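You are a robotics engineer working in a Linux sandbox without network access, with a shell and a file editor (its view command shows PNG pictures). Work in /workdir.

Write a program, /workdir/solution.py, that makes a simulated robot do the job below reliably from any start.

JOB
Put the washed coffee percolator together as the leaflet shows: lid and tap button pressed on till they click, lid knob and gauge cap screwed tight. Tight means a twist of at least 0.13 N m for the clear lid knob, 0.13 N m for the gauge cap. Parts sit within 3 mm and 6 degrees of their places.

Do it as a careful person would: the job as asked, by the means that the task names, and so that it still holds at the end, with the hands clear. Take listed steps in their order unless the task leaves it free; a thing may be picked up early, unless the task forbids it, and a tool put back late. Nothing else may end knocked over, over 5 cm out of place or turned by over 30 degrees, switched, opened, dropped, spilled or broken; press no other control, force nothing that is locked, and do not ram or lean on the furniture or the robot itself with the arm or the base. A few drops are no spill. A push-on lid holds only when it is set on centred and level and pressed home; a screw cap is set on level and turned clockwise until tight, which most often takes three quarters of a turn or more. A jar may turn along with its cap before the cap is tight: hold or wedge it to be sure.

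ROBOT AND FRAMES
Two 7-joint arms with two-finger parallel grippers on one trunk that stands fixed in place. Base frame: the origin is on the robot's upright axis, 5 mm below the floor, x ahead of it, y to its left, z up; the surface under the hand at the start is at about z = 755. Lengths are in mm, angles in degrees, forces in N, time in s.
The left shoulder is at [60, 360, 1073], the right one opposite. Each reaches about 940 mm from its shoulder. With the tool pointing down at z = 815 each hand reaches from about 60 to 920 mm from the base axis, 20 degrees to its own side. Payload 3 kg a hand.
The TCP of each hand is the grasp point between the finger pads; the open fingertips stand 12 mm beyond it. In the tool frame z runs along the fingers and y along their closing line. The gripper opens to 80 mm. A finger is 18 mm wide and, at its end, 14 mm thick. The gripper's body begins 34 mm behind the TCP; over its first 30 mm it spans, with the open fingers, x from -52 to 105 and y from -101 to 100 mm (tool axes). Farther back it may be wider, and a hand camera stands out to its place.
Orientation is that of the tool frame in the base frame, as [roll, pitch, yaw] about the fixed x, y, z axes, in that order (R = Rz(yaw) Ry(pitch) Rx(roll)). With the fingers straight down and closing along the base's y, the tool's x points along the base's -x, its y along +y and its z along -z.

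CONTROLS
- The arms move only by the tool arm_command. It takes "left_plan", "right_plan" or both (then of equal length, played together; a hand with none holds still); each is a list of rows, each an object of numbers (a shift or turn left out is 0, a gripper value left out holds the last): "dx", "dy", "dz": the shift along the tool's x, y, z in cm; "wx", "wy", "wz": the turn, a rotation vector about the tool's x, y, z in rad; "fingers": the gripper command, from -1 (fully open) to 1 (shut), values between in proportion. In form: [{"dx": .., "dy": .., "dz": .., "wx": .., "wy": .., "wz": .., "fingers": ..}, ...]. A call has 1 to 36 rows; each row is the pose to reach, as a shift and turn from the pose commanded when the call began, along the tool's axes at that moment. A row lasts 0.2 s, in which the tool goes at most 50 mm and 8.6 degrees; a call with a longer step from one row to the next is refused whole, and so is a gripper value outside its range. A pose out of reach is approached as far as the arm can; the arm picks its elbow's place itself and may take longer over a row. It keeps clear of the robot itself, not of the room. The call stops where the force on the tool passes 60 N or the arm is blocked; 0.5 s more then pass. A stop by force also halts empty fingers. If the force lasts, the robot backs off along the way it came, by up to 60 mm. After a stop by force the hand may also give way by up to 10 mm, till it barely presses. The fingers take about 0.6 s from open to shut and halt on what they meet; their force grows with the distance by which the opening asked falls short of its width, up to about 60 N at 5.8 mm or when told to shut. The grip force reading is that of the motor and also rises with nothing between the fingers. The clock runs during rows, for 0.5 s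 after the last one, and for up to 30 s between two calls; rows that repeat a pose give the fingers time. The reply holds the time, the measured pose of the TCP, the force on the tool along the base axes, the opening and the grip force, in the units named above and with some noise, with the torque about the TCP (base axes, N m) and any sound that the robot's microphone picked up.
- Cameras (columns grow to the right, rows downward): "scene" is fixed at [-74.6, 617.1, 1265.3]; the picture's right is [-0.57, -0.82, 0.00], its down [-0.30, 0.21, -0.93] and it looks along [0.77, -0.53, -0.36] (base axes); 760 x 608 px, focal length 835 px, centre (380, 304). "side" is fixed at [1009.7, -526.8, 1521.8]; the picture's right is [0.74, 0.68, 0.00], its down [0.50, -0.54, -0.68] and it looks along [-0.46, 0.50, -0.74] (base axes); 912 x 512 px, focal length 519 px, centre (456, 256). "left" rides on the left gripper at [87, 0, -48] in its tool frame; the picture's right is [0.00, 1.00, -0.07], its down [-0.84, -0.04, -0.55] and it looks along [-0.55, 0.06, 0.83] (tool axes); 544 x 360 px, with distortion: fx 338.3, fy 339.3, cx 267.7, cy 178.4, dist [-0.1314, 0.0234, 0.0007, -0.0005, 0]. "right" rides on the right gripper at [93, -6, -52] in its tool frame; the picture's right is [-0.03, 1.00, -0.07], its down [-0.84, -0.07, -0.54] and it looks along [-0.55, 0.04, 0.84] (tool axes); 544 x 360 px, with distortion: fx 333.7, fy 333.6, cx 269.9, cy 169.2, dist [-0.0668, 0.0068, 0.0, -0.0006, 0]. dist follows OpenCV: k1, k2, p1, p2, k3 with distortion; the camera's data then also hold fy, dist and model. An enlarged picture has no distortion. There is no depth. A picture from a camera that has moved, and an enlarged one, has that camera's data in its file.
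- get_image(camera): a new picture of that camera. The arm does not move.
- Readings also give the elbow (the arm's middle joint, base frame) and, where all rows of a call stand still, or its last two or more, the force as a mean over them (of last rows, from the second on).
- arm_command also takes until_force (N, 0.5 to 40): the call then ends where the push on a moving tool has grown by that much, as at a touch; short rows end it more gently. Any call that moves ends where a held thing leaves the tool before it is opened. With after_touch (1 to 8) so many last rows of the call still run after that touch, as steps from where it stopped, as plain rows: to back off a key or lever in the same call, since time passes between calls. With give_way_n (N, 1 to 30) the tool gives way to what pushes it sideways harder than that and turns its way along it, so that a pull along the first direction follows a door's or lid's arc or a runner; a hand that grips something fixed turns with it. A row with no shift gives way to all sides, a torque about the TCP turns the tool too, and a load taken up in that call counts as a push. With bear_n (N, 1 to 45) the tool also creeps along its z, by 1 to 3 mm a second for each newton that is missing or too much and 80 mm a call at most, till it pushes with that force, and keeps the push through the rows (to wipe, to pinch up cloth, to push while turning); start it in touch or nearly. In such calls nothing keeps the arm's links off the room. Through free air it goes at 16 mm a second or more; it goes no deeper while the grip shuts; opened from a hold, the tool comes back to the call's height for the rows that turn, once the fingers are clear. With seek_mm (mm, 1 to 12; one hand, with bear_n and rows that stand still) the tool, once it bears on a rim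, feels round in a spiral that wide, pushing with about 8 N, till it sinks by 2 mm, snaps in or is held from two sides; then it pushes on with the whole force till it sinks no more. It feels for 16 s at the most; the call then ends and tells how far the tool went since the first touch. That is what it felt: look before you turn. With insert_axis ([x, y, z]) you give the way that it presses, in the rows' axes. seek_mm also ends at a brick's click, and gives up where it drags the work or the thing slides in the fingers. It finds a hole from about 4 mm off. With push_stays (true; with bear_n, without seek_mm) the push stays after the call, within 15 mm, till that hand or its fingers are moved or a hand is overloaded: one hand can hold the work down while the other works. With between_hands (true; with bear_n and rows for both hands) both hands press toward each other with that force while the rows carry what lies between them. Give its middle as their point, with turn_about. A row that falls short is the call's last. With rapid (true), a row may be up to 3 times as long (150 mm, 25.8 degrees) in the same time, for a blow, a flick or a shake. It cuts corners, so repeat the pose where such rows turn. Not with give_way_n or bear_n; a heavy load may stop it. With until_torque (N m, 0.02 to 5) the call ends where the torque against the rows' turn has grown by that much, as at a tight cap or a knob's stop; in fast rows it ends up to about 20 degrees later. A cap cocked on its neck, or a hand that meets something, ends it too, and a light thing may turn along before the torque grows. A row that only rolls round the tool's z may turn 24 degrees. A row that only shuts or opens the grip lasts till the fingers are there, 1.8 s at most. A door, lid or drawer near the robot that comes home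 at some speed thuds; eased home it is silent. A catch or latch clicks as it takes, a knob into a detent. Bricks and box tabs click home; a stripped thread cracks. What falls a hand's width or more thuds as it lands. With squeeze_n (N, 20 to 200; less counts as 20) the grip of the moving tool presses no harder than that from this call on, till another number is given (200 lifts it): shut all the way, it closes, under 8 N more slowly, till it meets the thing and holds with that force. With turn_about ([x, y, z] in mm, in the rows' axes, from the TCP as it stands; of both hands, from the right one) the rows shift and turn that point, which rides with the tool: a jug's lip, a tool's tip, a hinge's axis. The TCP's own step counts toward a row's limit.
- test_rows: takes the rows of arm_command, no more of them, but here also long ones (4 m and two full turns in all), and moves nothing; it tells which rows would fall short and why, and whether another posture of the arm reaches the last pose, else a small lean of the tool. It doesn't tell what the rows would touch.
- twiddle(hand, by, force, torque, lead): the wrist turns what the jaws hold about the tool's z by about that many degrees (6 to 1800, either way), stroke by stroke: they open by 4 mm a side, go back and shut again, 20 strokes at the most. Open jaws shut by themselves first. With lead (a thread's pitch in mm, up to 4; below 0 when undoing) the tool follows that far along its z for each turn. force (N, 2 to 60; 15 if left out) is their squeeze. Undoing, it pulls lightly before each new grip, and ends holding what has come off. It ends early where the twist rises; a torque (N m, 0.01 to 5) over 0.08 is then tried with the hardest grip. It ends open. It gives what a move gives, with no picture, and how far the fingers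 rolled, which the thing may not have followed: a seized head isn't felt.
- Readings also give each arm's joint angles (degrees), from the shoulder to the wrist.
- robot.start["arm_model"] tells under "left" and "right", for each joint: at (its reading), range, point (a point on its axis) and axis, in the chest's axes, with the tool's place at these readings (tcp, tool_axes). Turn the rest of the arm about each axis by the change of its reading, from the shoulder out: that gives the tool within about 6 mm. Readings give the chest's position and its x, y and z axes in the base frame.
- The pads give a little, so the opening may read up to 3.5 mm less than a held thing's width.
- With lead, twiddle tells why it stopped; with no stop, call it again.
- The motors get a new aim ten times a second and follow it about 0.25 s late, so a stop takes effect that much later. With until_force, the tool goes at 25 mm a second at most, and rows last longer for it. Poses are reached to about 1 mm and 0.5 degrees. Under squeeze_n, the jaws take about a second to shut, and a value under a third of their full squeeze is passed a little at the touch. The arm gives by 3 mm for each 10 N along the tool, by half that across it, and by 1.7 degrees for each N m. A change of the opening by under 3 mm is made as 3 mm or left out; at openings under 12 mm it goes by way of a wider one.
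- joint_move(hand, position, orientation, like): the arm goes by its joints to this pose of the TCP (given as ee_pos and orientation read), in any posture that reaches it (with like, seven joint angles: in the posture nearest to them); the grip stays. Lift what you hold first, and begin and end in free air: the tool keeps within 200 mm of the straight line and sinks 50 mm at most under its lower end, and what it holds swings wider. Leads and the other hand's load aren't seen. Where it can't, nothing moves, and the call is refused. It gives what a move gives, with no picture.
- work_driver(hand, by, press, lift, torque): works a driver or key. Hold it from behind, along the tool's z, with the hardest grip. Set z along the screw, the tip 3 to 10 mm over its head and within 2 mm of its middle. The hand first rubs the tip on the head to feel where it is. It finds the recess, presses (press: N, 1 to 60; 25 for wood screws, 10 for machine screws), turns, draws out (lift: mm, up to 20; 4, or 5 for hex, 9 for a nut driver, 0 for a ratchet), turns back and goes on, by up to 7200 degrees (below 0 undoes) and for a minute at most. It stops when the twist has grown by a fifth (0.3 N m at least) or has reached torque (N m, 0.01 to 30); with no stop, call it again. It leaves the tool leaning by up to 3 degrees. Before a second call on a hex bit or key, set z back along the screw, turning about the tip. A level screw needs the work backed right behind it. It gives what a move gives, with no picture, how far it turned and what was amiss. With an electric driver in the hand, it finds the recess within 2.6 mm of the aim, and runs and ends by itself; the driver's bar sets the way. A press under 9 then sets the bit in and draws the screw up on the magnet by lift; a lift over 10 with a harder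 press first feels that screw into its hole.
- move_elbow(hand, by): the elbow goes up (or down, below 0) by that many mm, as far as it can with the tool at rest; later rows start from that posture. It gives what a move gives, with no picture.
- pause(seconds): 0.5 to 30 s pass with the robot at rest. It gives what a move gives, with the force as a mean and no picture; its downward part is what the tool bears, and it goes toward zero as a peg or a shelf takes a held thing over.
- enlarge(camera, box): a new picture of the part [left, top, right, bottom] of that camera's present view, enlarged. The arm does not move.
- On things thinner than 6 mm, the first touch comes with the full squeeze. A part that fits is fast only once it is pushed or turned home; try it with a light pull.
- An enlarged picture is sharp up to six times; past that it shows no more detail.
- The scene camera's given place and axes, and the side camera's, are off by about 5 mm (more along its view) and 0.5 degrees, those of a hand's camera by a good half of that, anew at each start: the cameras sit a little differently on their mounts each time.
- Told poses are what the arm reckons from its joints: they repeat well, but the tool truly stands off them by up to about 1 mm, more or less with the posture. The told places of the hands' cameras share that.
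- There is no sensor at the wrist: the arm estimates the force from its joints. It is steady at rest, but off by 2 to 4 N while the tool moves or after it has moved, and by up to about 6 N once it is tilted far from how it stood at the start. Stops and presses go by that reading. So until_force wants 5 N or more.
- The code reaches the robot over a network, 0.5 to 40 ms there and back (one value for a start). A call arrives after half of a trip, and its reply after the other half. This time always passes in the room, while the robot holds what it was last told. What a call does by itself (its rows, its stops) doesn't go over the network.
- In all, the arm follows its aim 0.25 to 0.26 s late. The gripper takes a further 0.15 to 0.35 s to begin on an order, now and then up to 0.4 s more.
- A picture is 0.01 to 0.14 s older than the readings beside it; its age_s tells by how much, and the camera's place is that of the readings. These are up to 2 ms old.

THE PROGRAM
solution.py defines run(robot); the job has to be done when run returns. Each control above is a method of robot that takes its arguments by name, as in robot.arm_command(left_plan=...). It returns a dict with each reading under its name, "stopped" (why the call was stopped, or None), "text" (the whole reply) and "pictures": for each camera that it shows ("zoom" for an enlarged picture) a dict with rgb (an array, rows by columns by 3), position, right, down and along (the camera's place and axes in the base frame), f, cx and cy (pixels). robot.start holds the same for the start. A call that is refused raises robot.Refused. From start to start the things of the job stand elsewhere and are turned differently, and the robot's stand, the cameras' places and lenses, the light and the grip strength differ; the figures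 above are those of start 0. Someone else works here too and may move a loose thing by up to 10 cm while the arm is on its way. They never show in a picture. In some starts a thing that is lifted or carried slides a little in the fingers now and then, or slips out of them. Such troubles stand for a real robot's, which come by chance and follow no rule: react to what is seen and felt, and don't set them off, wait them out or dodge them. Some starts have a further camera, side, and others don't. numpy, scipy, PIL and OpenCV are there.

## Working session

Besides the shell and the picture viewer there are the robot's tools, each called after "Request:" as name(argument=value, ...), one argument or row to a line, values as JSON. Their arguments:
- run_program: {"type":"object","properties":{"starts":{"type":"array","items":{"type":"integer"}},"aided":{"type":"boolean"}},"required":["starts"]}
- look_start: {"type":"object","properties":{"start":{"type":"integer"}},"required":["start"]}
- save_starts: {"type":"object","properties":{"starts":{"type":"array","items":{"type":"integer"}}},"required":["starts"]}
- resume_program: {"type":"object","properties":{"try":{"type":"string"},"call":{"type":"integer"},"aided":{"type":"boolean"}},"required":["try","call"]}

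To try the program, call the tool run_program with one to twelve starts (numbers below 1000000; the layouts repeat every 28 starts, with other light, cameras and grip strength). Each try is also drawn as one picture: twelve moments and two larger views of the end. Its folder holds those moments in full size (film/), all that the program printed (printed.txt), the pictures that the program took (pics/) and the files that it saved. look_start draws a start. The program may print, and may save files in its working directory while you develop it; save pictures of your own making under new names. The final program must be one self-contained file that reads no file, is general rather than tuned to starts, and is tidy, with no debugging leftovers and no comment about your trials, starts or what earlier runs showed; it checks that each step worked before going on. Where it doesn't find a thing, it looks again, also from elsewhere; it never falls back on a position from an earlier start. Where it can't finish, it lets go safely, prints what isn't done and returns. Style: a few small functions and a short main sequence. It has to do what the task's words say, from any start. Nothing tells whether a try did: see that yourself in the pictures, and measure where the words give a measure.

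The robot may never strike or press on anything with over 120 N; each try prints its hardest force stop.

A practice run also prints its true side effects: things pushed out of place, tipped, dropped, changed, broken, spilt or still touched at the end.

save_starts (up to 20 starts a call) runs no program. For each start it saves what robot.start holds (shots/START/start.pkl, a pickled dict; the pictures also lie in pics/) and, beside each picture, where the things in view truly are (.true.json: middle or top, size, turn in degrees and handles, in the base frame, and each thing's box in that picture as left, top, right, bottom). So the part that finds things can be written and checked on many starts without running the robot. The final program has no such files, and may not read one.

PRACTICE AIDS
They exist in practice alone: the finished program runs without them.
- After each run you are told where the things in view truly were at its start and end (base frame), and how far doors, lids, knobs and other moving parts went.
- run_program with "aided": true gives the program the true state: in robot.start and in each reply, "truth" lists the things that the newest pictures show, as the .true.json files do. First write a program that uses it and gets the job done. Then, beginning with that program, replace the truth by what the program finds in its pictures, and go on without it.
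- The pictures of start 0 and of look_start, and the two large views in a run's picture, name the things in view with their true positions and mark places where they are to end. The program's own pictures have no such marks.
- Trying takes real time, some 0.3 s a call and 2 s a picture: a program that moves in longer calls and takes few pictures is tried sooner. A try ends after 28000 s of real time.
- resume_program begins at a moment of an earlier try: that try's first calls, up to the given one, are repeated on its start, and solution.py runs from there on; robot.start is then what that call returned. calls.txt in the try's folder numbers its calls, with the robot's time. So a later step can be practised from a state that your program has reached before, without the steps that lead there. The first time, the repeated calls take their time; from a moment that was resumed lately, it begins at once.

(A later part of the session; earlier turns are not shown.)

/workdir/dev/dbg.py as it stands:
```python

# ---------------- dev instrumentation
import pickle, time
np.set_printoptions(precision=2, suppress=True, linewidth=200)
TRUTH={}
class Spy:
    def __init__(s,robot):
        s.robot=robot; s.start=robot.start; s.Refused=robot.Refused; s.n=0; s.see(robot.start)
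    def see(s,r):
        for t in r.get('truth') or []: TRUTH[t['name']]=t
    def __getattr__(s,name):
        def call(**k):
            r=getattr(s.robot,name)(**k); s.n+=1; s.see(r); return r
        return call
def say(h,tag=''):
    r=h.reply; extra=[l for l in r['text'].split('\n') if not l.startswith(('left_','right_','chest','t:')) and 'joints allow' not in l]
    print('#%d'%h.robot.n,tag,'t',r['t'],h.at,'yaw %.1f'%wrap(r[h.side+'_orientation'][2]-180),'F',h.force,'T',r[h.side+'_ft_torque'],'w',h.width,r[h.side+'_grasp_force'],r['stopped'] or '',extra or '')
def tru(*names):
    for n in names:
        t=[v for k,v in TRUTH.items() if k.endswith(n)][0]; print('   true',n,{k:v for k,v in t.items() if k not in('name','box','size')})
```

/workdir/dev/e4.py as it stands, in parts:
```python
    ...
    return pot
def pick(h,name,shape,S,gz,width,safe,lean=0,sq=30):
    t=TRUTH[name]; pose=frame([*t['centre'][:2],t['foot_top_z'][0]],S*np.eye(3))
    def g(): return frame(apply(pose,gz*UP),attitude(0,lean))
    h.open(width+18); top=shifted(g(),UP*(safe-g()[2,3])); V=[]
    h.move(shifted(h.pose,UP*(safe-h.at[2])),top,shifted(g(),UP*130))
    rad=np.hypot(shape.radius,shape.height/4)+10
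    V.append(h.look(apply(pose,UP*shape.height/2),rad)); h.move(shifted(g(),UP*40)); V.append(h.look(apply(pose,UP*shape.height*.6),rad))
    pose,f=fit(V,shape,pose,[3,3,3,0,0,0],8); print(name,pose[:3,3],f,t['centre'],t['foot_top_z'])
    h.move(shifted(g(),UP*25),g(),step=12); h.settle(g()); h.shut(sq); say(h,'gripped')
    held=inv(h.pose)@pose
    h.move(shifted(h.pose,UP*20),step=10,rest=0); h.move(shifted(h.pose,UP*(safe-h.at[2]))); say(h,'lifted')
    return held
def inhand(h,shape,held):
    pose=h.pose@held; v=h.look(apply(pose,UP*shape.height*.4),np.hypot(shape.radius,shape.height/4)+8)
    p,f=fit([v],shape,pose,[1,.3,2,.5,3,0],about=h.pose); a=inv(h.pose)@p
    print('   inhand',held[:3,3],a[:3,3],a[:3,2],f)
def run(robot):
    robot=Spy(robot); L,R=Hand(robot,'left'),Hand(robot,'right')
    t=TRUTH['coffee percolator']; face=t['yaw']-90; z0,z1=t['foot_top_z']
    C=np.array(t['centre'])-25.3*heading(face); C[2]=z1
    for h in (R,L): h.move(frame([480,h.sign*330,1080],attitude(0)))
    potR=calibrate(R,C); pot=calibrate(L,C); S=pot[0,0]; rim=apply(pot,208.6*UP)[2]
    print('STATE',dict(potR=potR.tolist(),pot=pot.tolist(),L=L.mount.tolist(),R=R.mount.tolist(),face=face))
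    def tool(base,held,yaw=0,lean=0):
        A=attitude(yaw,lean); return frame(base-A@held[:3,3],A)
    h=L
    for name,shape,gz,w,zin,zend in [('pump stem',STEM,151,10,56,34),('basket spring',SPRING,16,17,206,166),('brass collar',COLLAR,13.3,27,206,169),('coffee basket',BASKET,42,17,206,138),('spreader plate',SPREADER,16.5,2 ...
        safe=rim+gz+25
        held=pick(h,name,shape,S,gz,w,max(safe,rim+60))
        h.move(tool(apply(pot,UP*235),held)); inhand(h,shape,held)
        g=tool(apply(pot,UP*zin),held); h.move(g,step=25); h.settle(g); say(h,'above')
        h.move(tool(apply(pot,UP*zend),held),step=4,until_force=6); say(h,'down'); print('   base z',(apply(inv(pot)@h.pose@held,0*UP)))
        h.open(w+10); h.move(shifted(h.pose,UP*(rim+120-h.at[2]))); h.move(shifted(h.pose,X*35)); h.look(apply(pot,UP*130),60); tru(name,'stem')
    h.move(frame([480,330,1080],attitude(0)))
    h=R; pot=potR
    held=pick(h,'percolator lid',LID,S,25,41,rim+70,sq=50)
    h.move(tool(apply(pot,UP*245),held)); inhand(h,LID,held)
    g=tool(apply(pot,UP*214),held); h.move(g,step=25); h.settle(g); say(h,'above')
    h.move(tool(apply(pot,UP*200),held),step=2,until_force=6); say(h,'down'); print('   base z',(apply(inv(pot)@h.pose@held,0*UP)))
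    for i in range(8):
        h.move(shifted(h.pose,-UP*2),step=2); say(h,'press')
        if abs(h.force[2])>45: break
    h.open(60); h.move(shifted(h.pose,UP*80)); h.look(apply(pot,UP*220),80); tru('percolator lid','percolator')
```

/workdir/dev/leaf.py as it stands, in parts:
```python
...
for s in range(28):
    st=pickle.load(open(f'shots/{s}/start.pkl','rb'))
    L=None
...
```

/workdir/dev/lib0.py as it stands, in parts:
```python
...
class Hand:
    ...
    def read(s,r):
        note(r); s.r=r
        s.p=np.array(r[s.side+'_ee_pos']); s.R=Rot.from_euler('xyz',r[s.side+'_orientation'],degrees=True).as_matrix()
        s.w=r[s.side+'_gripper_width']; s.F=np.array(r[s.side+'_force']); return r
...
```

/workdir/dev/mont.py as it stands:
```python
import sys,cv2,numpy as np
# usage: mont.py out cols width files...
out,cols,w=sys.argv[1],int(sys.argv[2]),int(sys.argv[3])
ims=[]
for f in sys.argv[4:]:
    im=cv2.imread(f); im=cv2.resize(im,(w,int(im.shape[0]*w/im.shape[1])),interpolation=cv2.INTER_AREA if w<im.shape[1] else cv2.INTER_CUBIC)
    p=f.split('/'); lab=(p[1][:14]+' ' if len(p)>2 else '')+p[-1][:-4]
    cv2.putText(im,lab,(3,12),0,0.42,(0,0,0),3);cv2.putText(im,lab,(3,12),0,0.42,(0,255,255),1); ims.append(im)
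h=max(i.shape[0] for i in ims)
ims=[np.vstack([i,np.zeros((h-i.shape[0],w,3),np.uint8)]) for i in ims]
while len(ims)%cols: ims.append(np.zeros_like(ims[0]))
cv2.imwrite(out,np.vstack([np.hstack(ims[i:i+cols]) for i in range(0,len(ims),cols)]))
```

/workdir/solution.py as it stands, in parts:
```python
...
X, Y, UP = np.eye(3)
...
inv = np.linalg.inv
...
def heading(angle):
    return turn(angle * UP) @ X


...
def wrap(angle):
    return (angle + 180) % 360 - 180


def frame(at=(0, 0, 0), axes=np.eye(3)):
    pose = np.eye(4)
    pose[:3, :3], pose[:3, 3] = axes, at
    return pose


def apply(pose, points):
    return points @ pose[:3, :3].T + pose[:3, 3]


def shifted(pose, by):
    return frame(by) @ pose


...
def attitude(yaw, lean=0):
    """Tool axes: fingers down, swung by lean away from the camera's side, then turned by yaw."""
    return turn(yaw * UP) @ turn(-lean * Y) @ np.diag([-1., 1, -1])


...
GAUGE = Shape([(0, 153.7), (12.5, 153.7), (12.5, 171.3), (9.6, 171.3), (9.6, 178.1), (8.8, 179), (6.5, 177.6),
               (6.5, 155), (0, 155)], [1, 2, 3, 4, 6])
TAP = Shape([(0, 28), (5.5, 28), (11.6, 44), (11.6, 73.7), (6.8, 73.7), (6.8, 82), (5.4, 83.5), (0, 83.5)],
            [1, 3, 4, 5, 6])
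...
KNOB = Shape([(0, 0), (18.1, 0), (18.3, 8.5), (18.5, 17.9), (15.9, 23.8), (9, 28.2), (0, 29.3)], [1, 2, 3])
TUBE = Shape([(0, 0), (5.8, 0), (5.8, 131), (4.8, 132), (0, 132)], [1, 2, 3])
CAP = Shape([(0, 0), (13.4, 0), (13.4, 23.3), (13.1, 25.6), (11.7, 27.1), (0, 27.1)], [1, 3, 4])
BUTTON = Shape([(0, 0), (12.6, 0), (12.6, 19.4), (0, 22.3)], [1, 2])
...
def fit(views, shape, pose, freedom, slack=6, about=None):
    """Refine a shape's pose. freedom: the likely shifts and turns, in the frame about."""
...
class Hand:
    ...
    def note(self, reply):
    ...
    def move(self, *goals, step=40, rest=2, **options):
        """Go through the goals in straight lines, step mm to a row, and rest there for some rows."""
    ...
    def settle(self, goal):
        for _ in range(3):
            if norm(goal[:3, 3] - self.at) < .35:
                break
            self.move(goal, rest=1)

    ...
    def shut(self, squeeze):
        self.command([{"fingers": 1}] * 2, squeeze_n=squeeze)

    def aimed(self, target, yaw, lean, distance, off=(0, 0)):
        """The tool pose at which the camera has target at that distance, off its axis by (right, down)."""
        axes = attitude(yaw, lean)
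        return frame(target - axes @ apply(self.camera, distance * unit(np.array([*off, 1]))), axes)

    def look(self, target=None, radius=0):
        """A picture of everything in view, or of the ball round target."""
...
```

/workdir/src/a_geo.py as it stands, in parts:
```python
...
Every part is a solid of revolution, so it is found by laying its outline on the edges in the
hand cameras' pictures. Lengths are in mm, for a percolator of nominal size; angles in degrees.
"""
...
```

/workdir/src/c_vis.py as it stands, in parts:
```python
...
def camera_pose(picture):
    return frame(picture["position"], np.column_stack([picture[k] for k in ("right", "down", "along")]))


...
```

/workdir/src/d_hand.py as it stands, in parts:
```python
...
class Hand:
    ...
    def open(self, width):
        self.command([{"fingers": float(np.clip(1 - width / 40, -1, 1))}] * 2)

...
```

Request:
run_program(
  starts=[25],
  aided=true,
)

```text
start 25: the program ran to its end; ended at 208 s after 160 calls; force stops 5, the hardest at 99 N; side effects: perk left tray was pushed out of place; picture: runs/008_start25/film.png
truly, at the start (base frame, mm): coffee percolator middle [661.0, 6.0, 848.0], turned -99.0 degrees; pump stem middle [598.0, 309.0, 829.0], turned 176.0 degrees; basket spring middle [536.0, 159.0, 760.0], turned 51.0 degrees; brass collar middle [797.0, 170.0, 755.0], turned 170.0 degrees; coffee basket middle [626.0, 207.0, 771.0], turned -144.0 degrees; spreader plate middle [727.0, 298.0, 759.0], turned 126.0 degrees; gauge tube middle [666.0, -335.0, 815.0], turned 165.0 degrees; percolator lid middle [772.0, -261.0, 767.0], turned -31.0 degrees; clear lid knob middle [638.0, -194.0, 765.0], turned 96.0 degrees; gauge cap middle [588.0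, -329.0, 764.0], turned -32.0 degrees; tap button middle [572.0, -248.0, 761.0], turned 122.0 degrees; green parts tray middle [650.0, 261.0, 752.0], turned -91.0 degrees; green parts tray middle [703.0, -284.0, 758.0], turned -92.0 degrees; coffee percolator leaflet middle [912.0, 21.0, 1032.0], turned -89.0 degrees
truly, at the end (base frame, mm): coffee percolator middle [671.0, -24.0, 848.0], turned -106.0 degrees; pump stem middle [722.0, -15.0, 869.0], turned 172.0 degrees; basket spring middle [654.0, 1.0, 798.0], turned -161.0 degrees; brass collar middle [820.0, 108.0, 755.0], turned 106.0 degrees; coffee basket middle [686.0, -42.0, 912.0], turned -129.0 degrees; spreader plate middle [688.0, -23.0, 940.0], turned 152.0 degrees; gauge tube middle [666.0, -335.0, 815.0], turned 165.0 degrees; percolator lid middle [575.0, 192.0, 770.0], turned 44.0 degrees; clear lid knob middle [638.0, -194.0, 765.0], turned 96.0 degrees; gauge cap middle [588.0, -329.0, 764.0], turned -32.0 degrees; tap button middle [572.0, -248.0, 761.0], turned 122.0 degrees; coffee percolator leaflet middle [944.0, 17.0, 1032.0], turned -95.0 degrees; green parts tray middle [656.0, 173.0, 752.0], turned -77.0 degrees; green parts tray middle [703.0, -284.0, 758.0], turned -92.0 degrees; mash mill crank middle [1094.0, 113.0, 1061.0], turned to -0.0 degrees (shut 0.0, open 360.0)
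truly, parts that move: cheese grater crank turns from 0 (shut) to 360 (open) degrees: -0 at the start, -0 to -0 on the way, -0 at the end; mash mill crank turns from 0 (shut) to 360 (open) degrees: -0 at the start, -0 to -0 on the way, -0 at the end
': 172.0, 'tilt': 23, 'foot_top_z': [786.0, 952.0]}
percolator lid [ 771.39 -261.02  749.58] [0.63 0.58] [772.0, -261.0, 767.0] [751.0, 783.0]
#140 gripped t 183.5 [ 771.3 -260.9  774.1] yaw 0.4 F [ 1.7 -0.5 -0.5] T [0.07, 0.07, 0.01] w 39.6 32.7  ['stops so far: 5, the hardest at 99 N']
#142 lifted t 186.8 [ 771.3 -261.3 1019.7] yaw 0.4 F [ 0.5  0.5 -1.8] T [-0.02, 0.04, 0.06] w 39.6 33.0  ['stops so far: 5, the hardest at 99 N']
   inhand [-0.05 -0.12 24.52] [-0.08  0.35 24.66] [-0.03 -0.   -0.98] [0.5]
#148 above t 193.3 [684.4   2.4 979.5] yaw 0.2 F [ 1.2 -2.7  4.3] T [-0.02, 0.14, 0.14] w 39.6 32.4  ['stops so far: 5, the hardest at 99 N']
#149 down t 194.6 [684.3   2.6 978.1] yaw 0.2 F [ 1.7 -0.8 -1.1] T [0.13, 0.14, 0.11] w 39.6 33.4 stopped in row 4 (right hand): the force on the tool changed by as much as was asked; the commanded pose now lies on the row's line, as far along as the tool got ['stops so far: 5, the hardest at 99 N', "stopped in row 4 (right hand): the force on the tool changed by as much as was asked; the commanded pose now lies on the row's line, as far along as the tool got"]
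   base z [  0.25   0.26 213.45]
#150 press t 195.9 [684.3   2.9 977.6] yaw 0.2 F [ 2.2 -1.3  0.3] T [0.2, 0.18, 0.15] w 39.6 33.4  ['stops so far: 5, the hardest at 99 N']
#151 press t 197.3 [684.5   2.7 976. ] yaw 0.2 F [ 3.5 -1.7  1.8] T [0.2, 0.31, 0.15] w 39.6 32.9  ['stops so far: 5, the hardest at 99 N']
#152 press t 198.4 [684.2   2.7 975.8] yaw 0.2 F [ 4.1 -1.1  5. ] T [0.11, 0.3, 0.16] w 39.6 33.3  ['stops so far: 5, the hardest at 99 N']
#153 press t 199.5 [684.5   2.6 975.6] yaw 0.1 F [ 2.3 -1.8  6.6] T [0.05, 0.3, 0.13] w 39.6 32.7  ['stops so far: 5, the hardest at 99 N']
#154 press t 200.7 [684.5   2.6 975.5] yaw 0.1 F [ 4.4 -2.3 10. ] T [0.02, 0.32, 0.16] w 39.6 32.8  ['stops so far: 5, the hardest at 99 N']
#155 press t 202.0 [684.6   2.8 975.6] yaw 0.1 F [ 3.3 -2.9 13. ] T [-0.01, 0.3, 0.15] w 39.6 32.8  ['stops so far: 5, the hardest at 99 N']
#156 press t 203.1 [685.1   1.7 974.4] yaw 0.0 F [ 3.1 -4.1 15.3] T [-0.13, 0.34, 0.12] w 39.6 33.4  ['stops so far: 5, the hardest at 99 N']
#157 press t 204.5 [685.2   1.3 974. ] yaw 0.0 F [ 3.2 -4.6 18. ] T [-0.17, 0.34, 0.12] w 39.6 32.7  ['stops so far: 5, the hardest at 99 N']
   true percolator lid {'centre': [574.0, 191.0, 770.0], 'yaw': 43.0, 'tilt': 159, 'foot_top_z': [720.0, 821.0]}
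   true percolator {'centre': [671.0, -24.0, 848.0], 'yaw': -106.0, 'tilt': 0, 'foot_top_z': [746.0, 950.0]}
```

```bash
cd /workdir; head -36 runs/008_start25/printed.txt | grep -v STATE | cut -c1-330
```

```text
right [684.02   2.1  744.94] 0.9774633834286048 [-2.35  0.49  2.87] [-0.16 -0.05 -0.19] [0.76 0.55 0.78 0.75 0.75]
left [685.22   1.47 745.33] 0.9790925701000022 [-1.46 -1.21  7.16] [-0.02  0.27  0.11] [0.78 0.69 0.78 0.69 0.73]
pump stem [597.81 308.06 750.77] [0.73 0.71] [598.0, 309.0, 829.0] [750.0, 908.0]
#32 gripped t 44.9 [597.8 308.  898.3] yaw 0.0 F [1.4 0.3 2.9] T [0.01, 0.04, 0.02] w 9.5 32.6  
#34 lifted t 48.2 [ 597.6  307.6 1126.4] yaw 0.0 F [ 0.5 -1.5  1.5] T [0.23, -0.06, -0.01] w 9.5 32.8  
   inhand [  0.25   0.32 147.53] [  0.49  -0.22 147.12] [-0.    0.   -0.98] [0.77]
#39 above t 55.0 [685.7   1.1 947.9] yaw -0.4 F [ 0.4 -0.5  0.9] T [0.11, -0.03, 0.02] w 9.3 32.6  
#40 down t 56.6 [685.4   0.6 937.5] yaw 0.1 F [ 0.6 -1.8  1.8] T [0.19, 0.01, 0.02] w 9.3 33.0 stopped in row 5 (left hand): the force on the tool changed by as much as was asked; the commanded pose now lies on the row's line, as far along as the tool got ["stopped in row 5 (left hand): the force on the tool changed by as much a
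   base z [-0.07 -0.56 45.6 ]
   true pump stem {'centre': [685.0, 1.0, 868.0], 'yaw': 175.0, 'tilt': 0, 'foot_top_z': [790.0, 947.0]}
   true stem {'centre': [685.0, 1.0, 868.0], 'yaw': 175.0, 'tilt': 0, 'foot_top_z': [790.0, 947.0]}
basket spring [535.95 158.27 750.05] [0.58 0.46] [536.0, 159.0, 760.0] [750.0, 769.0]
#54 gripped t 77.8 [536.4 159.3 765.9] yaw 0.1 F [0.2 0.2 2.3] T [0.03, 0.09, -0.05] w 18.6 33.3  
#56 lifted t 81.1 [ 533.8  158.1 1010.7] yaw -0.1 F [-0.7 -1.7 -0.5] T [0.09, -0.11, 0.04] w 18.1 33.0  
   inhand [ 0.45 -1.   15.85] [ 0.32 -0.59 14.74] [ 0.05  0.   -0.98] [0.39]
#59 above t 84.7 [685.5   2.2 963. ] yaw -0.2 F [ 0.  -0.8  1.8] T [0.09, -0.04, 0.03] w 15.6 32.7  
#60 down t 87.1 [685.7   1.6 935.2] yaw 0.2 F [ 1.8 -2.9  2.6] T [0.13, -0.1, -0.09] w 15.6 33.1 stopped in row 10 (left hand): the force on the tool changed by as much as was asked; the commanded pose now lies on the row's line, as far along as the tool got ["stopped in row 10 (left hand): the force on the tool changed by as mu
   base z [  0.04  -0.86 177.74]
   true basket spring {'centre': [670.0, 16.0, 798.0], 'yaw': 18.0, 'tilt': 90, 'foot_top_z': [787.0, 808.0]}
   true stem {'centre': [695.0, -31.0, 868.0], 'yaw': 167.0, 'tilt': 0, 'foot_top_z': [790.0, 947.0]}
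brass collar [820.96 105.05 750.78] [0.67 0.59] [822.0, 106.0, 755.0] [750.0, 760.0]
#74 gripped t 102.1 [824.6  98.9 855.6] yaw 0.5 F [-8.6 -3.3  6.3] T [0.05, -0.39, 0.15] w 0.0 25.1  ['stops so far: 5, the hardest at 99 N']
#76 lifted t 104.7 [ 824.9  102.4 1016.7] yaw 0.6 F [-0.4 -1.1  0.5] T [0.05, -0.11, -0.01] w 0.0 25.4  ['stops so far: 5, the hardest at 99 N']
   inhand [ 15.79   6.18 103.68] [ 13.85   7.21 103.35] [-0.1  -0.01 -0.97] [0.08]
#82 above t 110.9 [ 701.6   -5.2 1051.1] yaw 0.3 F [-0.1  0.   0.6] T [-0.02, -0.05, -0.02] w 0.0 25.4  ['stops so far: 5, the hardest at 99 N']
#83 down t 113.8 [ 700.7   -5.1 1014.4] yaw -0.2 F [ 0.4 -0.8  0.9] T [0.17, 0.04, 0.04] w 0.0 25.6  ['stops so far: 5, the hardest at 99 N']
   base z [ -0.66  -0.34 168.98]
   true brass collar {'centre': [822.0, 106.0, 755.0], 'yaw': 106.0, 'tilt': 0, 'foot_top_z': [750.0, 760.0]}
   true stem {'centre': [695.0, -31.0, 868.0], 'yaw': 167.0, 'tilt': 0, 'foot_top_z': [790.0, 947.0]}
coffee basket [768.72 150.21 750.83] [0.7  0.64] [769.0, 151.0, 771.0] [750.0, 792.0]
#97 gripped t 129.1 [768.9 150.4 792.3] yaw 0.4 F [-0.1 -0.2  1.9] T [-0.04, 0.01, -0.01] w 16.5 33.1  ['stops so far: 5, the hardest at 99 N']
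#99 lifted t 132.5 [ 768.3  149.6 1016.7] yaw 0.4 F [ 0.9  0.4 -0.5] T [0.04, -0.04, -0.08] w 16.5 32.7  ['stops so far: 5, the hardest at 99 N']
   inhand [-0.03  0.03 41.47] [ 0.49 -0.2  42.  ] [-0.01 -0.   -0.98] [0.69]
#105 above t 138.7 [685.5   0.5 991.7] yaw -0.1 F [ 1.3 -2.5 22. ] T [0.24, 0.05, -0.05] w 16.6 32.8  ['stops so far: 5, the hardest at 99 N']
#106 down t 139.8 [686.6   0.1 989.6] yaw -0.1 F [ 0.3 -1.  -0.8] T [0.17, 0.02, 0.05] w 16.9 33.1 stopped in row 3 (left hand): the force on the tool changed by as much as was asked; the commanded pose now lies on the row's line, as far along as the tool got ['stops so far: 5, the hardest at 99 N', "stopped in row 3 (left hand)
```

View /workdir/runs/008_start25/film.png

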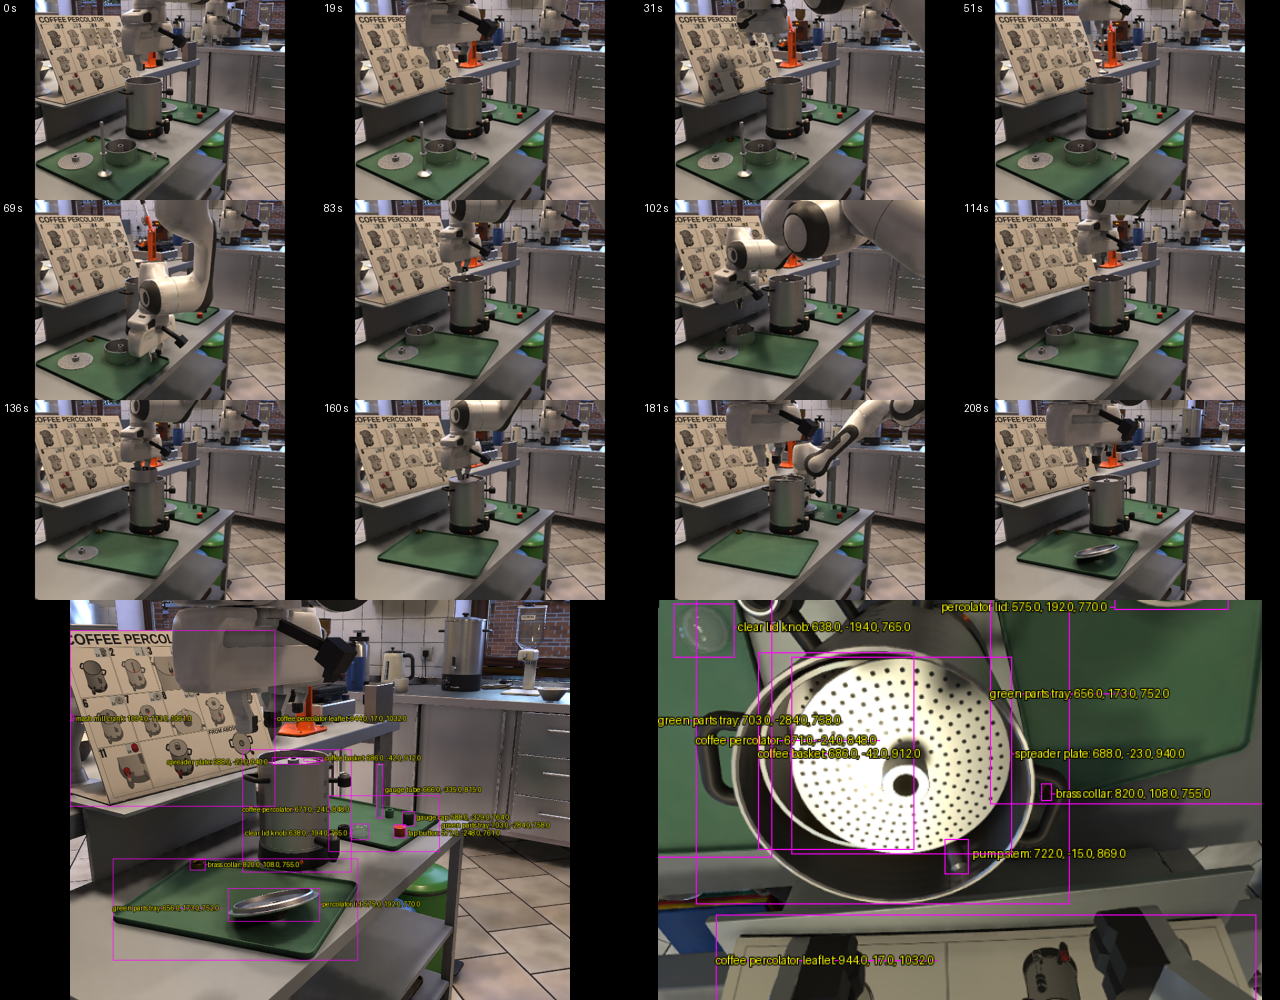

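```bash
cd /workdir; python3 dev/mont.py dev/m.png 4 440 $(ls runs/008_start25/pics/*zoom.png | sed -n '13,17p;24,25p;29p')
```

```text
(no output)
```

View /workdir/dev/m.png

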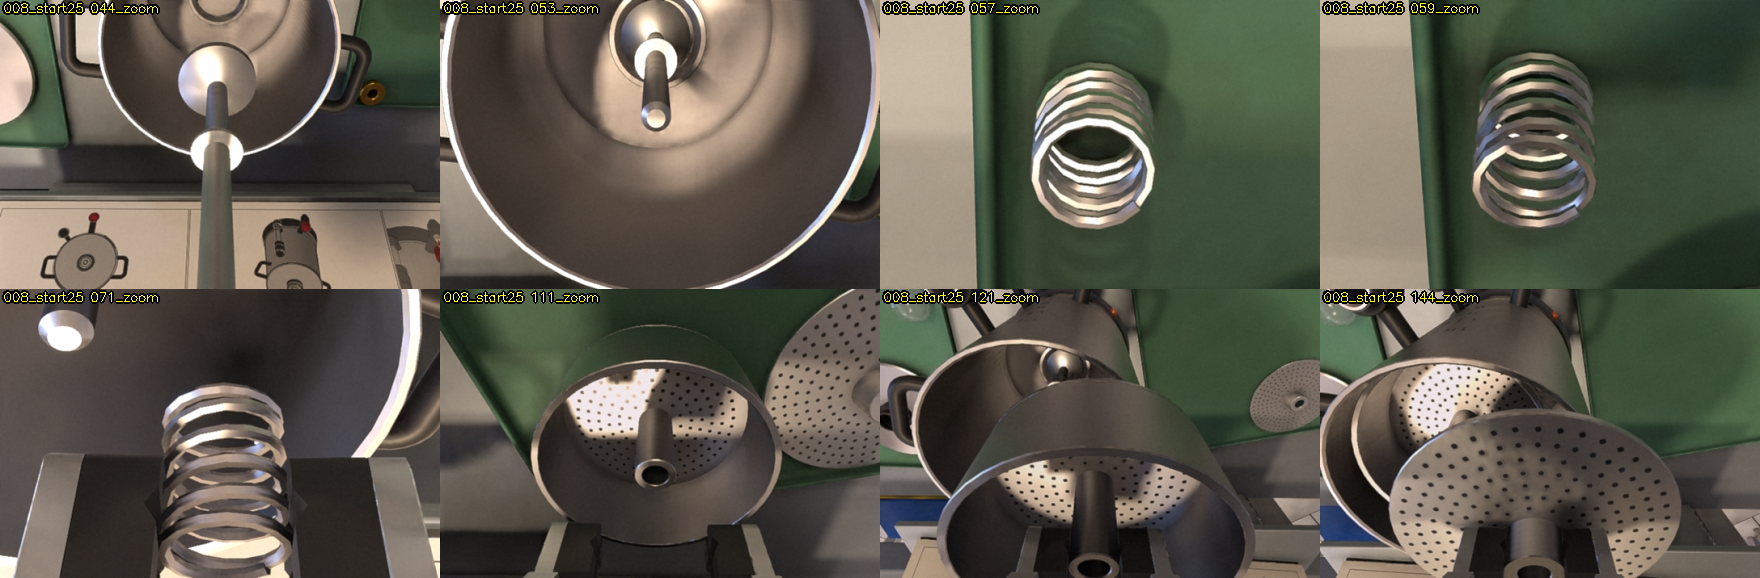

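```bash
cd /workdir; cat > dev/truth.py <<'E'
import json,numpy as np
SHORT={'coffee percolator':'pot','pump stem':'stem','basket spring':'spring','brass collar':'collar','coffee basket':'basket','spreader plate':'spreader','gauge tube':'tube','percolator lid':'lid','clear lid knob':'knob','gauge cap':'cap','tap button':'button','coffee percolator leaflet':'leaflet'}
def truth(s):
    T={'trays':{}}
    for c in('scene','side','left','right'):
        for t in json.load(open(f'/workdir/shots/{s%28}/pics/000_{c}.true.json'))['things']:
            if t['name'] in SHORT: T[SHORT[t['name']]]=t
            if 'tray' in t['name']: T['trays'][tuple(t['centre'])]=t
    p=T['pot']; S=p['size'][2]/208.6; a=np.radians(p['yaw']-90)
    T['axis']=np.r_[np.array(p['centre'][:2])-25.4*S*np.array([np.cos(a),np.sin(a)]),p['foot_top_z'][0]]; T['S']=S; T['face']=p['yaw']-90
    return T
E
cat > dev/t1.py <<'E'
from truth import *
import pickle,cv2
for s in range(28):
    T=truth(s); out=[]
    L=T.get('leaflet')
    if L:
        y=np.radians(L['yaw']); ex=np.array([np.cos(y),np.sin(y),0]); ey=np.array([-np.sin(y),np.cos(y),0]); c=np.array(L['centre'])-77*ey
        out.append('pot gap %d lat %d'%((c-T['axis'])@ey,(T['axis']-c)@ex))
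    for n in list(SHORT.values())[1:-1]:
        p=np.array(T[n]['centre']); r=min(np.hypot(p[0]-60,p[1]-k*360) for k in(1,-1)); d=np.hypot(*(p-T['axis'])[:2]); o=''
        if L and (c-p)@ey<70 and abs((p-c)@ex)<330: o+=' gap %d lat %d'%((c-p)@ey,abs((p-c)@ex))
        if r>770: o+=' reach %d'%r
        if d<190: o+=' pot %d'%d
        if o: out.append(n+o)
    print(s,' | '.join(out))
ims=[]
for s,side in[(3,'left'),(21,'left'),(23,'left'),(0,'left')]:
    st=pickle.load(open(f'shots/{s}/start.pkl','rb')); p=st['pictures']['scene']; t=np.array(st[side+'_ee_pos'])
    u,v=np.meshgrid(np.arange(-150,150,.7),np.arange(330,-30,-.7)); e=np.array([-1,0,0]) if s else np.array([0,-1,0])
    P=t+u[...,None]*e+v[...,None]*np.array([0,0,1])-p['position']; z=P@p['along']; print((t-p['position']).round())
    im=cv2.remap(p['rgb'][...,::-1].copy(),(p['cx']+p['f']*(P@p['right'])/z).astype('f'),(p['cy']+p['f']*(P@p['down'])/z).astype('f'),cv2.INTER_CUBIC)
    for k in range(-150,350,50):
        x=int((k+150)/.7);y=int((330-k)/.7); im[:,min(x,im.shape[1]-1)]=(255,255,0); im[np.clip(y,0,im.shape[0]-1)]=(255,255,0); cv2.putText(im,str(k),(x,10),0,.4,(0,255,255));cv2.putText(im,str(k),(0,y),0,.4,(0,255,255))
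    ims.append(im)
cv2.imwrite('dev/m.png',np.hstack(ims))
E
python3 dev/t1.py
```

```text
0 pot gap 140 lat 4 | collar gap 58 lat 227 | spreader gap 17 lat 320 | lid gap 58 lat 251
1 pot gap 103 lat 23 | spring pot 171 | spreader gap 43 lat 296 | lid gap 61 lat 235
2 pot gap 170 lat 7 | spreader reach 781 | lid reach 831
3 spring reach 787 pot 146 | knob pot 187
4 pot gap 185 lat 28 | stem gap -6 lat 277 | spring pot 181 | cap gap 36 lat 244 | button gap 62 lat 187
5 pot gap 161 lat 0 | spreader gap 46 lat 302
6 spring pot 161 | lid reach 792
7 pot gap 148 lat 4 | stem pot 180 | spreader gap 49 lat 195
8 pot gap 146 lat 20 | spreader gap 68 lat 196
9 pot gap 189 lat 4 | spring gap 42 lat 171 | cap gap 60 lat 327 | button gap 38 lat 242
10 pot gap 97 lat -12 | stem gap 67 lat 195 pot 185
11 pot gap 196 lat 16
12 pot gap 260 lat 5 | stem gap 22 lat 248 reach 815 | spring pot 149 | collar gap 61 lat 329 reach 770 | spreader gap 49 lat 163 reach 802 | lid reach 848
13 stem reach 771 | spring pot 187 | spreader reach 841 | lid reach 784
14 pot gap 146 lat 16 | spring pot 166
15 pot gap 173 lat -1 | spring pot 151 | collar gap 50 lat 222
16 pot gap 159 lat -31
17 pot gap 160 lat -20 | spring pot 158 | knob pot 185 | cap gap 12 lat 309 | button gap 31 lat 241
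18 pot gap 200 lat 27 | spreader gap 45 lat 302 reach 855
19 spring pot 180 | basket pot 185 | spreader reach 808
20 pot gap 165 lat 12 | spring gap 50 lat 0 pot 115 | lid gap 67 lat 277
21 pot gap 180 lat -11 | spring gap 54 lat 315
22 stem pot 162
23 pot gap 170 lat 5 | spring gap 62 lat 214 | button gap 49 lat 203
24 pot gap 253 lat 48 | spring pot 188 | collar gap 63 lat 198 reach 840 | spreader reach 815 | knob pot 174 | button pot 188
25 pot gap 149 lat 14 | collar gap 35 lat 150 | lid gap 67 lat 279
26 pot gap 174 lat -5 | spring pot 159 | basket pot 184 | cap gap 34 lat 317 | button gap 48 lat 222
27 spreader reach 856 | lid reach 786 | knob pot 179
[ 107. -430.  -73.]
[ 449. -402.  -64.]
[-248. -590. -214.]
[ 710. -364. -187.]
```

View /workdir/dev/m.png

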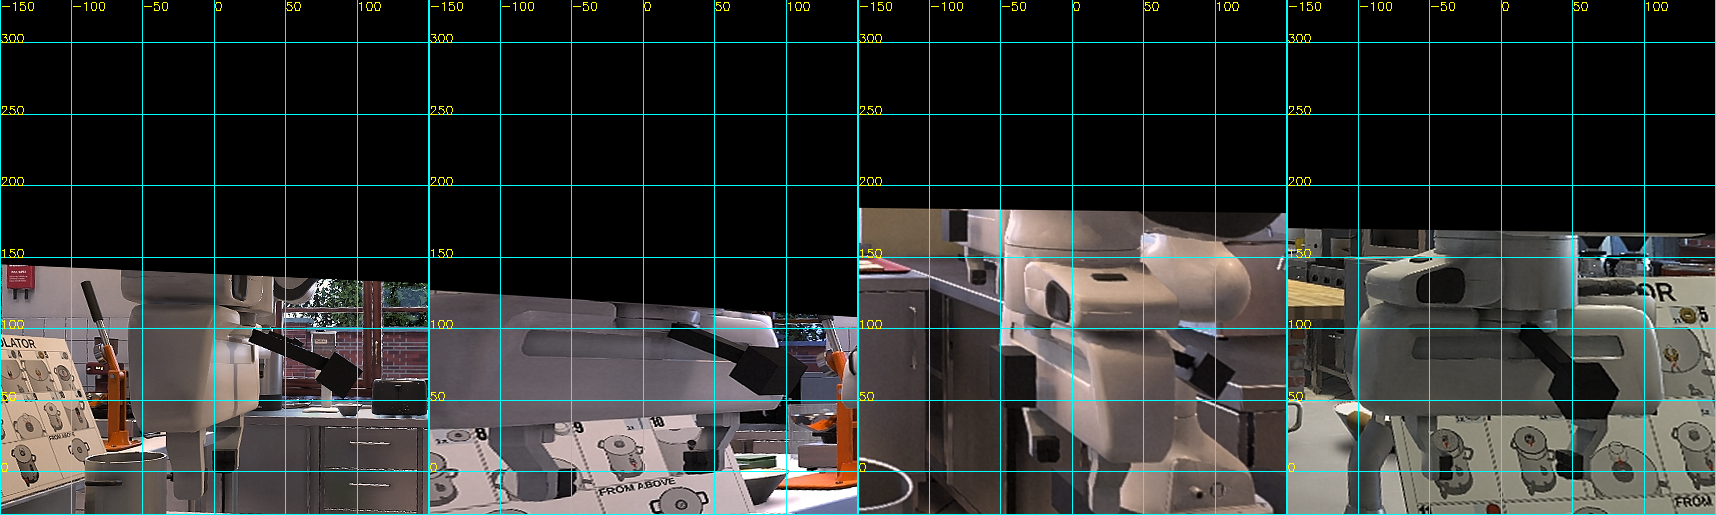

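```bash
cd /workdir; python3 - <<'E'
s=open('dev/e4.py').read()
s=s.replace("lean=0,sq=30):","lean=0,sq=30,yaw=0):").replace("attitude(0,lean))","attitude(yaw,lean))").replace("width+18","width+12")
s+='''
    lid=h.pose
    held=pick(h,'clear lid knob',KNOB,S,15,37,rim+90,sq=30,yaw=-20)
    h.move(tool(apply(pot,UP*265),held)); inhand(h,KNOB,held)
    g=tool(apply(pot,UP*245),held); h.move(g,step=25); h.settle(g); say(h,'above')
    h.move(tool(apply(pot,UP*226),held),step=2,until_force=6); say(h,'down'); print('   base z',(apply(inv(pot)@h.pose@held,0*UP))); h.look(apply(pot,UP*230),30); tru('knob')
    for i in range(6):
        h.note(robot.twiddle(hand='right',by=90,force=20,torque=.2,lead=2.5)); say(h,'twiddle'); tru('knob','percolator lid','percolator')
    print(h.reply.keys())
    h.open(60); h.move(shifted(h.pose,UP*80)); h.look(apply(pot,UP*230),40)
    held=pick(h,'gauge tube',TUBE,S,126,12,rim+150,sq=25)
    def site(shape,r,a,yaw,z):
        p=pot@frame(r*heading(face+a)); V=[]
        for dy,lean in[(-25,0),(20,20)]:
            h.move(h.aimed(apply(p,UP*z),yaw+dy,lean,300,(0,-.35))); V.append(h.look(apply(p,UP*(z-10)),28))
        p2,f=fit(V,shape,p,[3,3,1,0,0,0],12); print('site',p[:3,3],p2[:3,3],f); return p2
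    gy=wrap(face+42.8+180); G=site(GAUGE,97.4,42.8,gy,179)
    h.move(tool(apply(G,UP*215),held,gy)); inhand(h,TUBE,held)
    g=tool(apply(G,UP*185),held,gy); h.move(g,step=25); h.settle(g); say(h,'above'); h.look(apply(G,UP*180),20)
    h.move(tool(apply(G,UP*50),held,gy),step=5,until_force=7); say(h,'down'); print('   base z',(apply(inv(G)@h.pose@held,0*UP)));tru('tube')
    h.open(24); h.move(shifted(h.pose,UP*35)); say(h);tru('tube'); h.look(apply(G,UP*180),25); h.shut(30)
    h.move(shifted(h.pose,-UP*40),step=3,until_force=8); say(h,'push'); tru('tube')
    h.move(shifted(h.pose,UP*80))
    held=pick(h,'gauge cap',CAP,S,23,27,rim+90,sq=30)
    h.move(tool(apply(G,UP*270),held,gy+25)); inhand(h,CAP,held)
    g=tool(apply(G,UP*200),held,gy+25); h.move(g,step=25); h.settle(g); say(h,'above')
    h.move(tool(apply(G,UP*168),held,gy+25),step=3,until_force=6); say(h,'down'); print('   base z',(apply(inv(G)@h.pose@held,0*UP))); h.look(apply(G,UP*175),25); tru('cap')
    for i in range(9):
        h.note(robot.twiddle(hand='right',by=50,force=20,torque=.2,lead=2.5)); say(h,'twiddle'); tru('cap','percolator')
    h.open(45); h.move(shifted(h.pose,UP*100)); h.look(apply(G,UP*180),30)
    held=pick(h,'tap button',BUTTON,S,18,25,rim+90,sq=40,lean=20)
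    ty=wrap(face+180); T=site(TAP,113,0,ty,83)
    h.move(tool(apply(T,UP*120),held,ty,20)); inhand(h,BUTTON,held)
    g=tool(apply(T,UP*90),held,ty,20); h.move(g,step=25); h.settle(g); say(h,'above')
    h.move(tool(apply(T,UP*70),held,ty,20),step=2,until_force=6); say(h,'down'); print('   base z',(apply(inv(T)@h.pose@held,0*UP))); h.look(apply(T,UP*75),25);tru('button')
    for i in range(8):
        h.move(shifted(h.pose,-UP*1.5),step=2); say(h,'press'); tru('button','percolator')
        if abs(h.force[2])>25 or 'click' in h.reply['text']: break
    h.open(40); h.move(h.pose@frame(-50*UP)); h.look(apply(T,UP*80),30); tru('button','percolator')
'''
s=s.replace("if abs(h.force[2])>45: break","if abs(h.force[2])>45 or 'click' in h.reply['text']: break")
open('dev/e4.py','w').write(s)
s=open('dev/dbg.py').read()
s=s.replace("r['stopped'] or '',extra or '')","[e[:60] if e.startswith('stopped in') and 'as much as' in e else e for e in extra] or '')").replace("print('   true',n,{k:v for k,v in t.items() if k not in('name','box','size')})","print('   true',n,*[v for k,v in t.items() if k not in('name','box','size')],end=';')\n    print()")
open('dev/dbg.py','w').write(s)
E
cat src/[a-d]_*.py dev/dbg.py dev/e4.py > solution.py
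```

```text
(no output)
```

Request:
run_program(
  starts=[11],
  aided=true,
)

```text
start 11: the program ran to its end; ended at 576 s after 285 calls; force stops 1, the hardest at 60 N; side effects: perk button on the floor; picture: runs/009_start11/film.png
truly, at the start (base frame, mm): coffee percolator middle [553.0, 116.0, 857.0], turned -89.0 degrees; pump stem middle [672.0, 370.0, 840.0], turned 105.0 degrees; basket spring middle [445.0, 337.0, 772.0], turned -139.0 degrees; brass collar middle [525.0, 476.0, 767.0], turned 44.0 degrees; coffee basket middle [542.0, 370.0, 783.0], turned -61.0 degrees; spreader plate middle [669.0, 452.0, 771.0], turned 25.0 degrees; gauge tube middle [657.0, -200.0, 825.0], turned 142.0 degrees; percolator lid middle [710.0, -74.0, 777.0], turned 100.0 degrees; clear lid knob middle [604.0, -112.0, 776.0], turned 175.0 degrees; gauge cap middle [564.0, -212.0, 775.0], turned -80.0 degrees; tap button middle [544.0, -152.0, 772.0], turned -99.0 degrees; green parts tray middle [672.0, -126.0, 769.0], turned -69.0 degrees; green parts tray middle [585.0, 423.0, 764.0], turned -93.0 degrees; coffee percolator leaflet middle [848.0, 161.0, 1044.0], turned -84.0 degrees
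truly, at the end (base frame, mm): coffee percolator middle [587.0, 48.0, 857.0], turned -148.0 degrees; pump stem middle [600.0, 27.0, 877.0], turned 47.0 degrees; basket spring middle [601.0, 27.0, 876.0], turned 166.0 degrees; brass collar middle [601.0, 27.0, 890.0], turned -15.0 degrees; coffee basket middle [601.0, 27.0, 916.0], turned -125.0 degrees; spreader plate middle [588.0, 450.0, 771.0], turned 24.0 degrees; gauge tube middle [510.0, 52.0, 878.0], turned 154.0 degrees; percolator lid middle [600.0, 27.0, 966.0], turned 43.0 degrees; clear lid knob middle [600.0, 27.0, 991.0], turned -46.0 degrees; gauge cap middle [510.0, 52.0, 938.0], turned -85.0 degrees; tap button middle [445.0, 354.0, 19.0], turned 101.0 degrees; green parts tray middle [587.0, 425.0, 764.0], turned -94.0 degrees; green parts tray middle [675.0, -146.0, 769.0], turned -67.0 degrees; coffee percolator leaflet middle [848.0, 161.0, 1044.0], turned -84.0 degrees
truly, parts that move: mash mill crank turns from 0 (shut) to 360 (open) degrees: -0 at the start, -0 to -0 on the way, -0 at the end
'stops so far: 1, the hardest at 60 N']
#273 down t 564.5 [469.  113.6 841.2] yaw 1.3 F [ 1.3  1.3 -0.6] T [0.05, 0.29, -0.16] w 23.4 37.3 ['stops so far: 1, the hardest at 60 N']
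   base z [-0.27 -0.61 70.16]
   true button [469.0, 114.0, 834.0] -95.0 0 [823.0, 845.0];
#275 press t 565.6 [469.1 113.4 839.9] yaw 1.3 F [ 1.   1.2 -0.9] T [0.07, 0.21, -0.19] w 23.4 37.3 ['stops so far: 1, the hardest at 60 N']
   true button [469.0, 114.0, 833.0] -95.0 0 [822.0, 843.0];   true percolator [587.0, 48.0, 857.0] -148.0 0 [757.0, 958.0];
#276 press t 566.7 [469.1 113.5 838.4] yaw 1.3 F [1.  1.2 0.3] T [0.14, 0.18, -0.1] w 23.4 36.8 ['stops so far: 1, the hardest at 60 N']
   true button [469.0, 113.0, 831.0] -95.0 0 [820.0, 842.0];   true percolator [587.0, 48.0, 857.0] -148.0 0 [757.0, 958.0];
#277 press t 567.8 [469.1 113.6 836.3] yaw 1.3 F [ 0.8 -0.3  0.5] T [0.16, 0.29, 0.03] w 23.4 37.2 ['stops so far: 1, the hardest at 60 N']
   true button [469.0, 113.0, 829.0] -95.0 0 [818.0, 840.0];   true percolator [587.0, 48.0, 857.0] -148.0 0 [757.0, 958.0];
#278 press t 568.9 [469.1 113.6 835.1] yaw 1.3 F [0.8 0.5 0.3] T [0.2, 0.28, -0.02] w 23.4 37.1 ['stops so far: 1, the hardest at 60 N']
   true button [469.0, 113.0, 828.0] -95.0 0 [817.0, 839.0];   true percolator [587.0, 48.0, 857.0] -148.0 0 [757.0, 958.0];
#279 press t 570.0 [469.  113.3 833.7] yaw 1.3 F [0.8 0.8 0.4] T [0.01, 0.44, -0.13] w 23.4 36.6 ['stops so far: 1, the hardest at 60 N']
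   true button [469.0, 113.0, 827.0] -95.0 0 [816.0, 837.0];   true percolator [587.0, 48.0, 857.0] -148.0 0 [757.0, 958.0];
#280 press t 571.1 [469.2 113.6 832.3] yaw 1.3 F [0.8 0.4 0.5] T [-0.04, 0.36, -0.04] w 23.4 37.5 ['stops so far: 1, the hardest at 60 N']
   true button [469.0, 113.0, 825.0] -96.0 0 [814.0, 836.0];   true percolator [587.0, 48.0, 857.0] -148.0 0 [757.0, 958.0];
#281 press t 572.3 [469.2 113.4 830.9] yaw 1.3 F [0.7 0.6 0.4] T [0.09, 0.35, -0.1] w 23.4 37.2 ['stops so far: 1, the hardest at 60 N']
   true button [469.0, 113.0, 824.0] -96.0 0 [813.0, 834.0];   true percolator [587.0, 48.0, 857.0] -148.0 0 [757.0, 958.0];
#282 press t 573.4 [469.4 113.4 829.2] yaw 1.3 F [1.  0.8 0.1] T [0.15, 0.33, -0.13] w 23.4 36.9 ['stops so far: 1, the hardest at 60 N']
   true button [469.0, 113.0, 822.0] -96.0 0 [811.0, 833.0];   true percolator [587.0, 48.0, 857.0] -148.0 0 [757.0, 958.0];
   true button [446.0, 353.0, 19.0] 101.0 90 [4.0, 34.0];   true percolator [587.0, 48.0, 857.0] -148.0 0 [757.0, 958.0];
```

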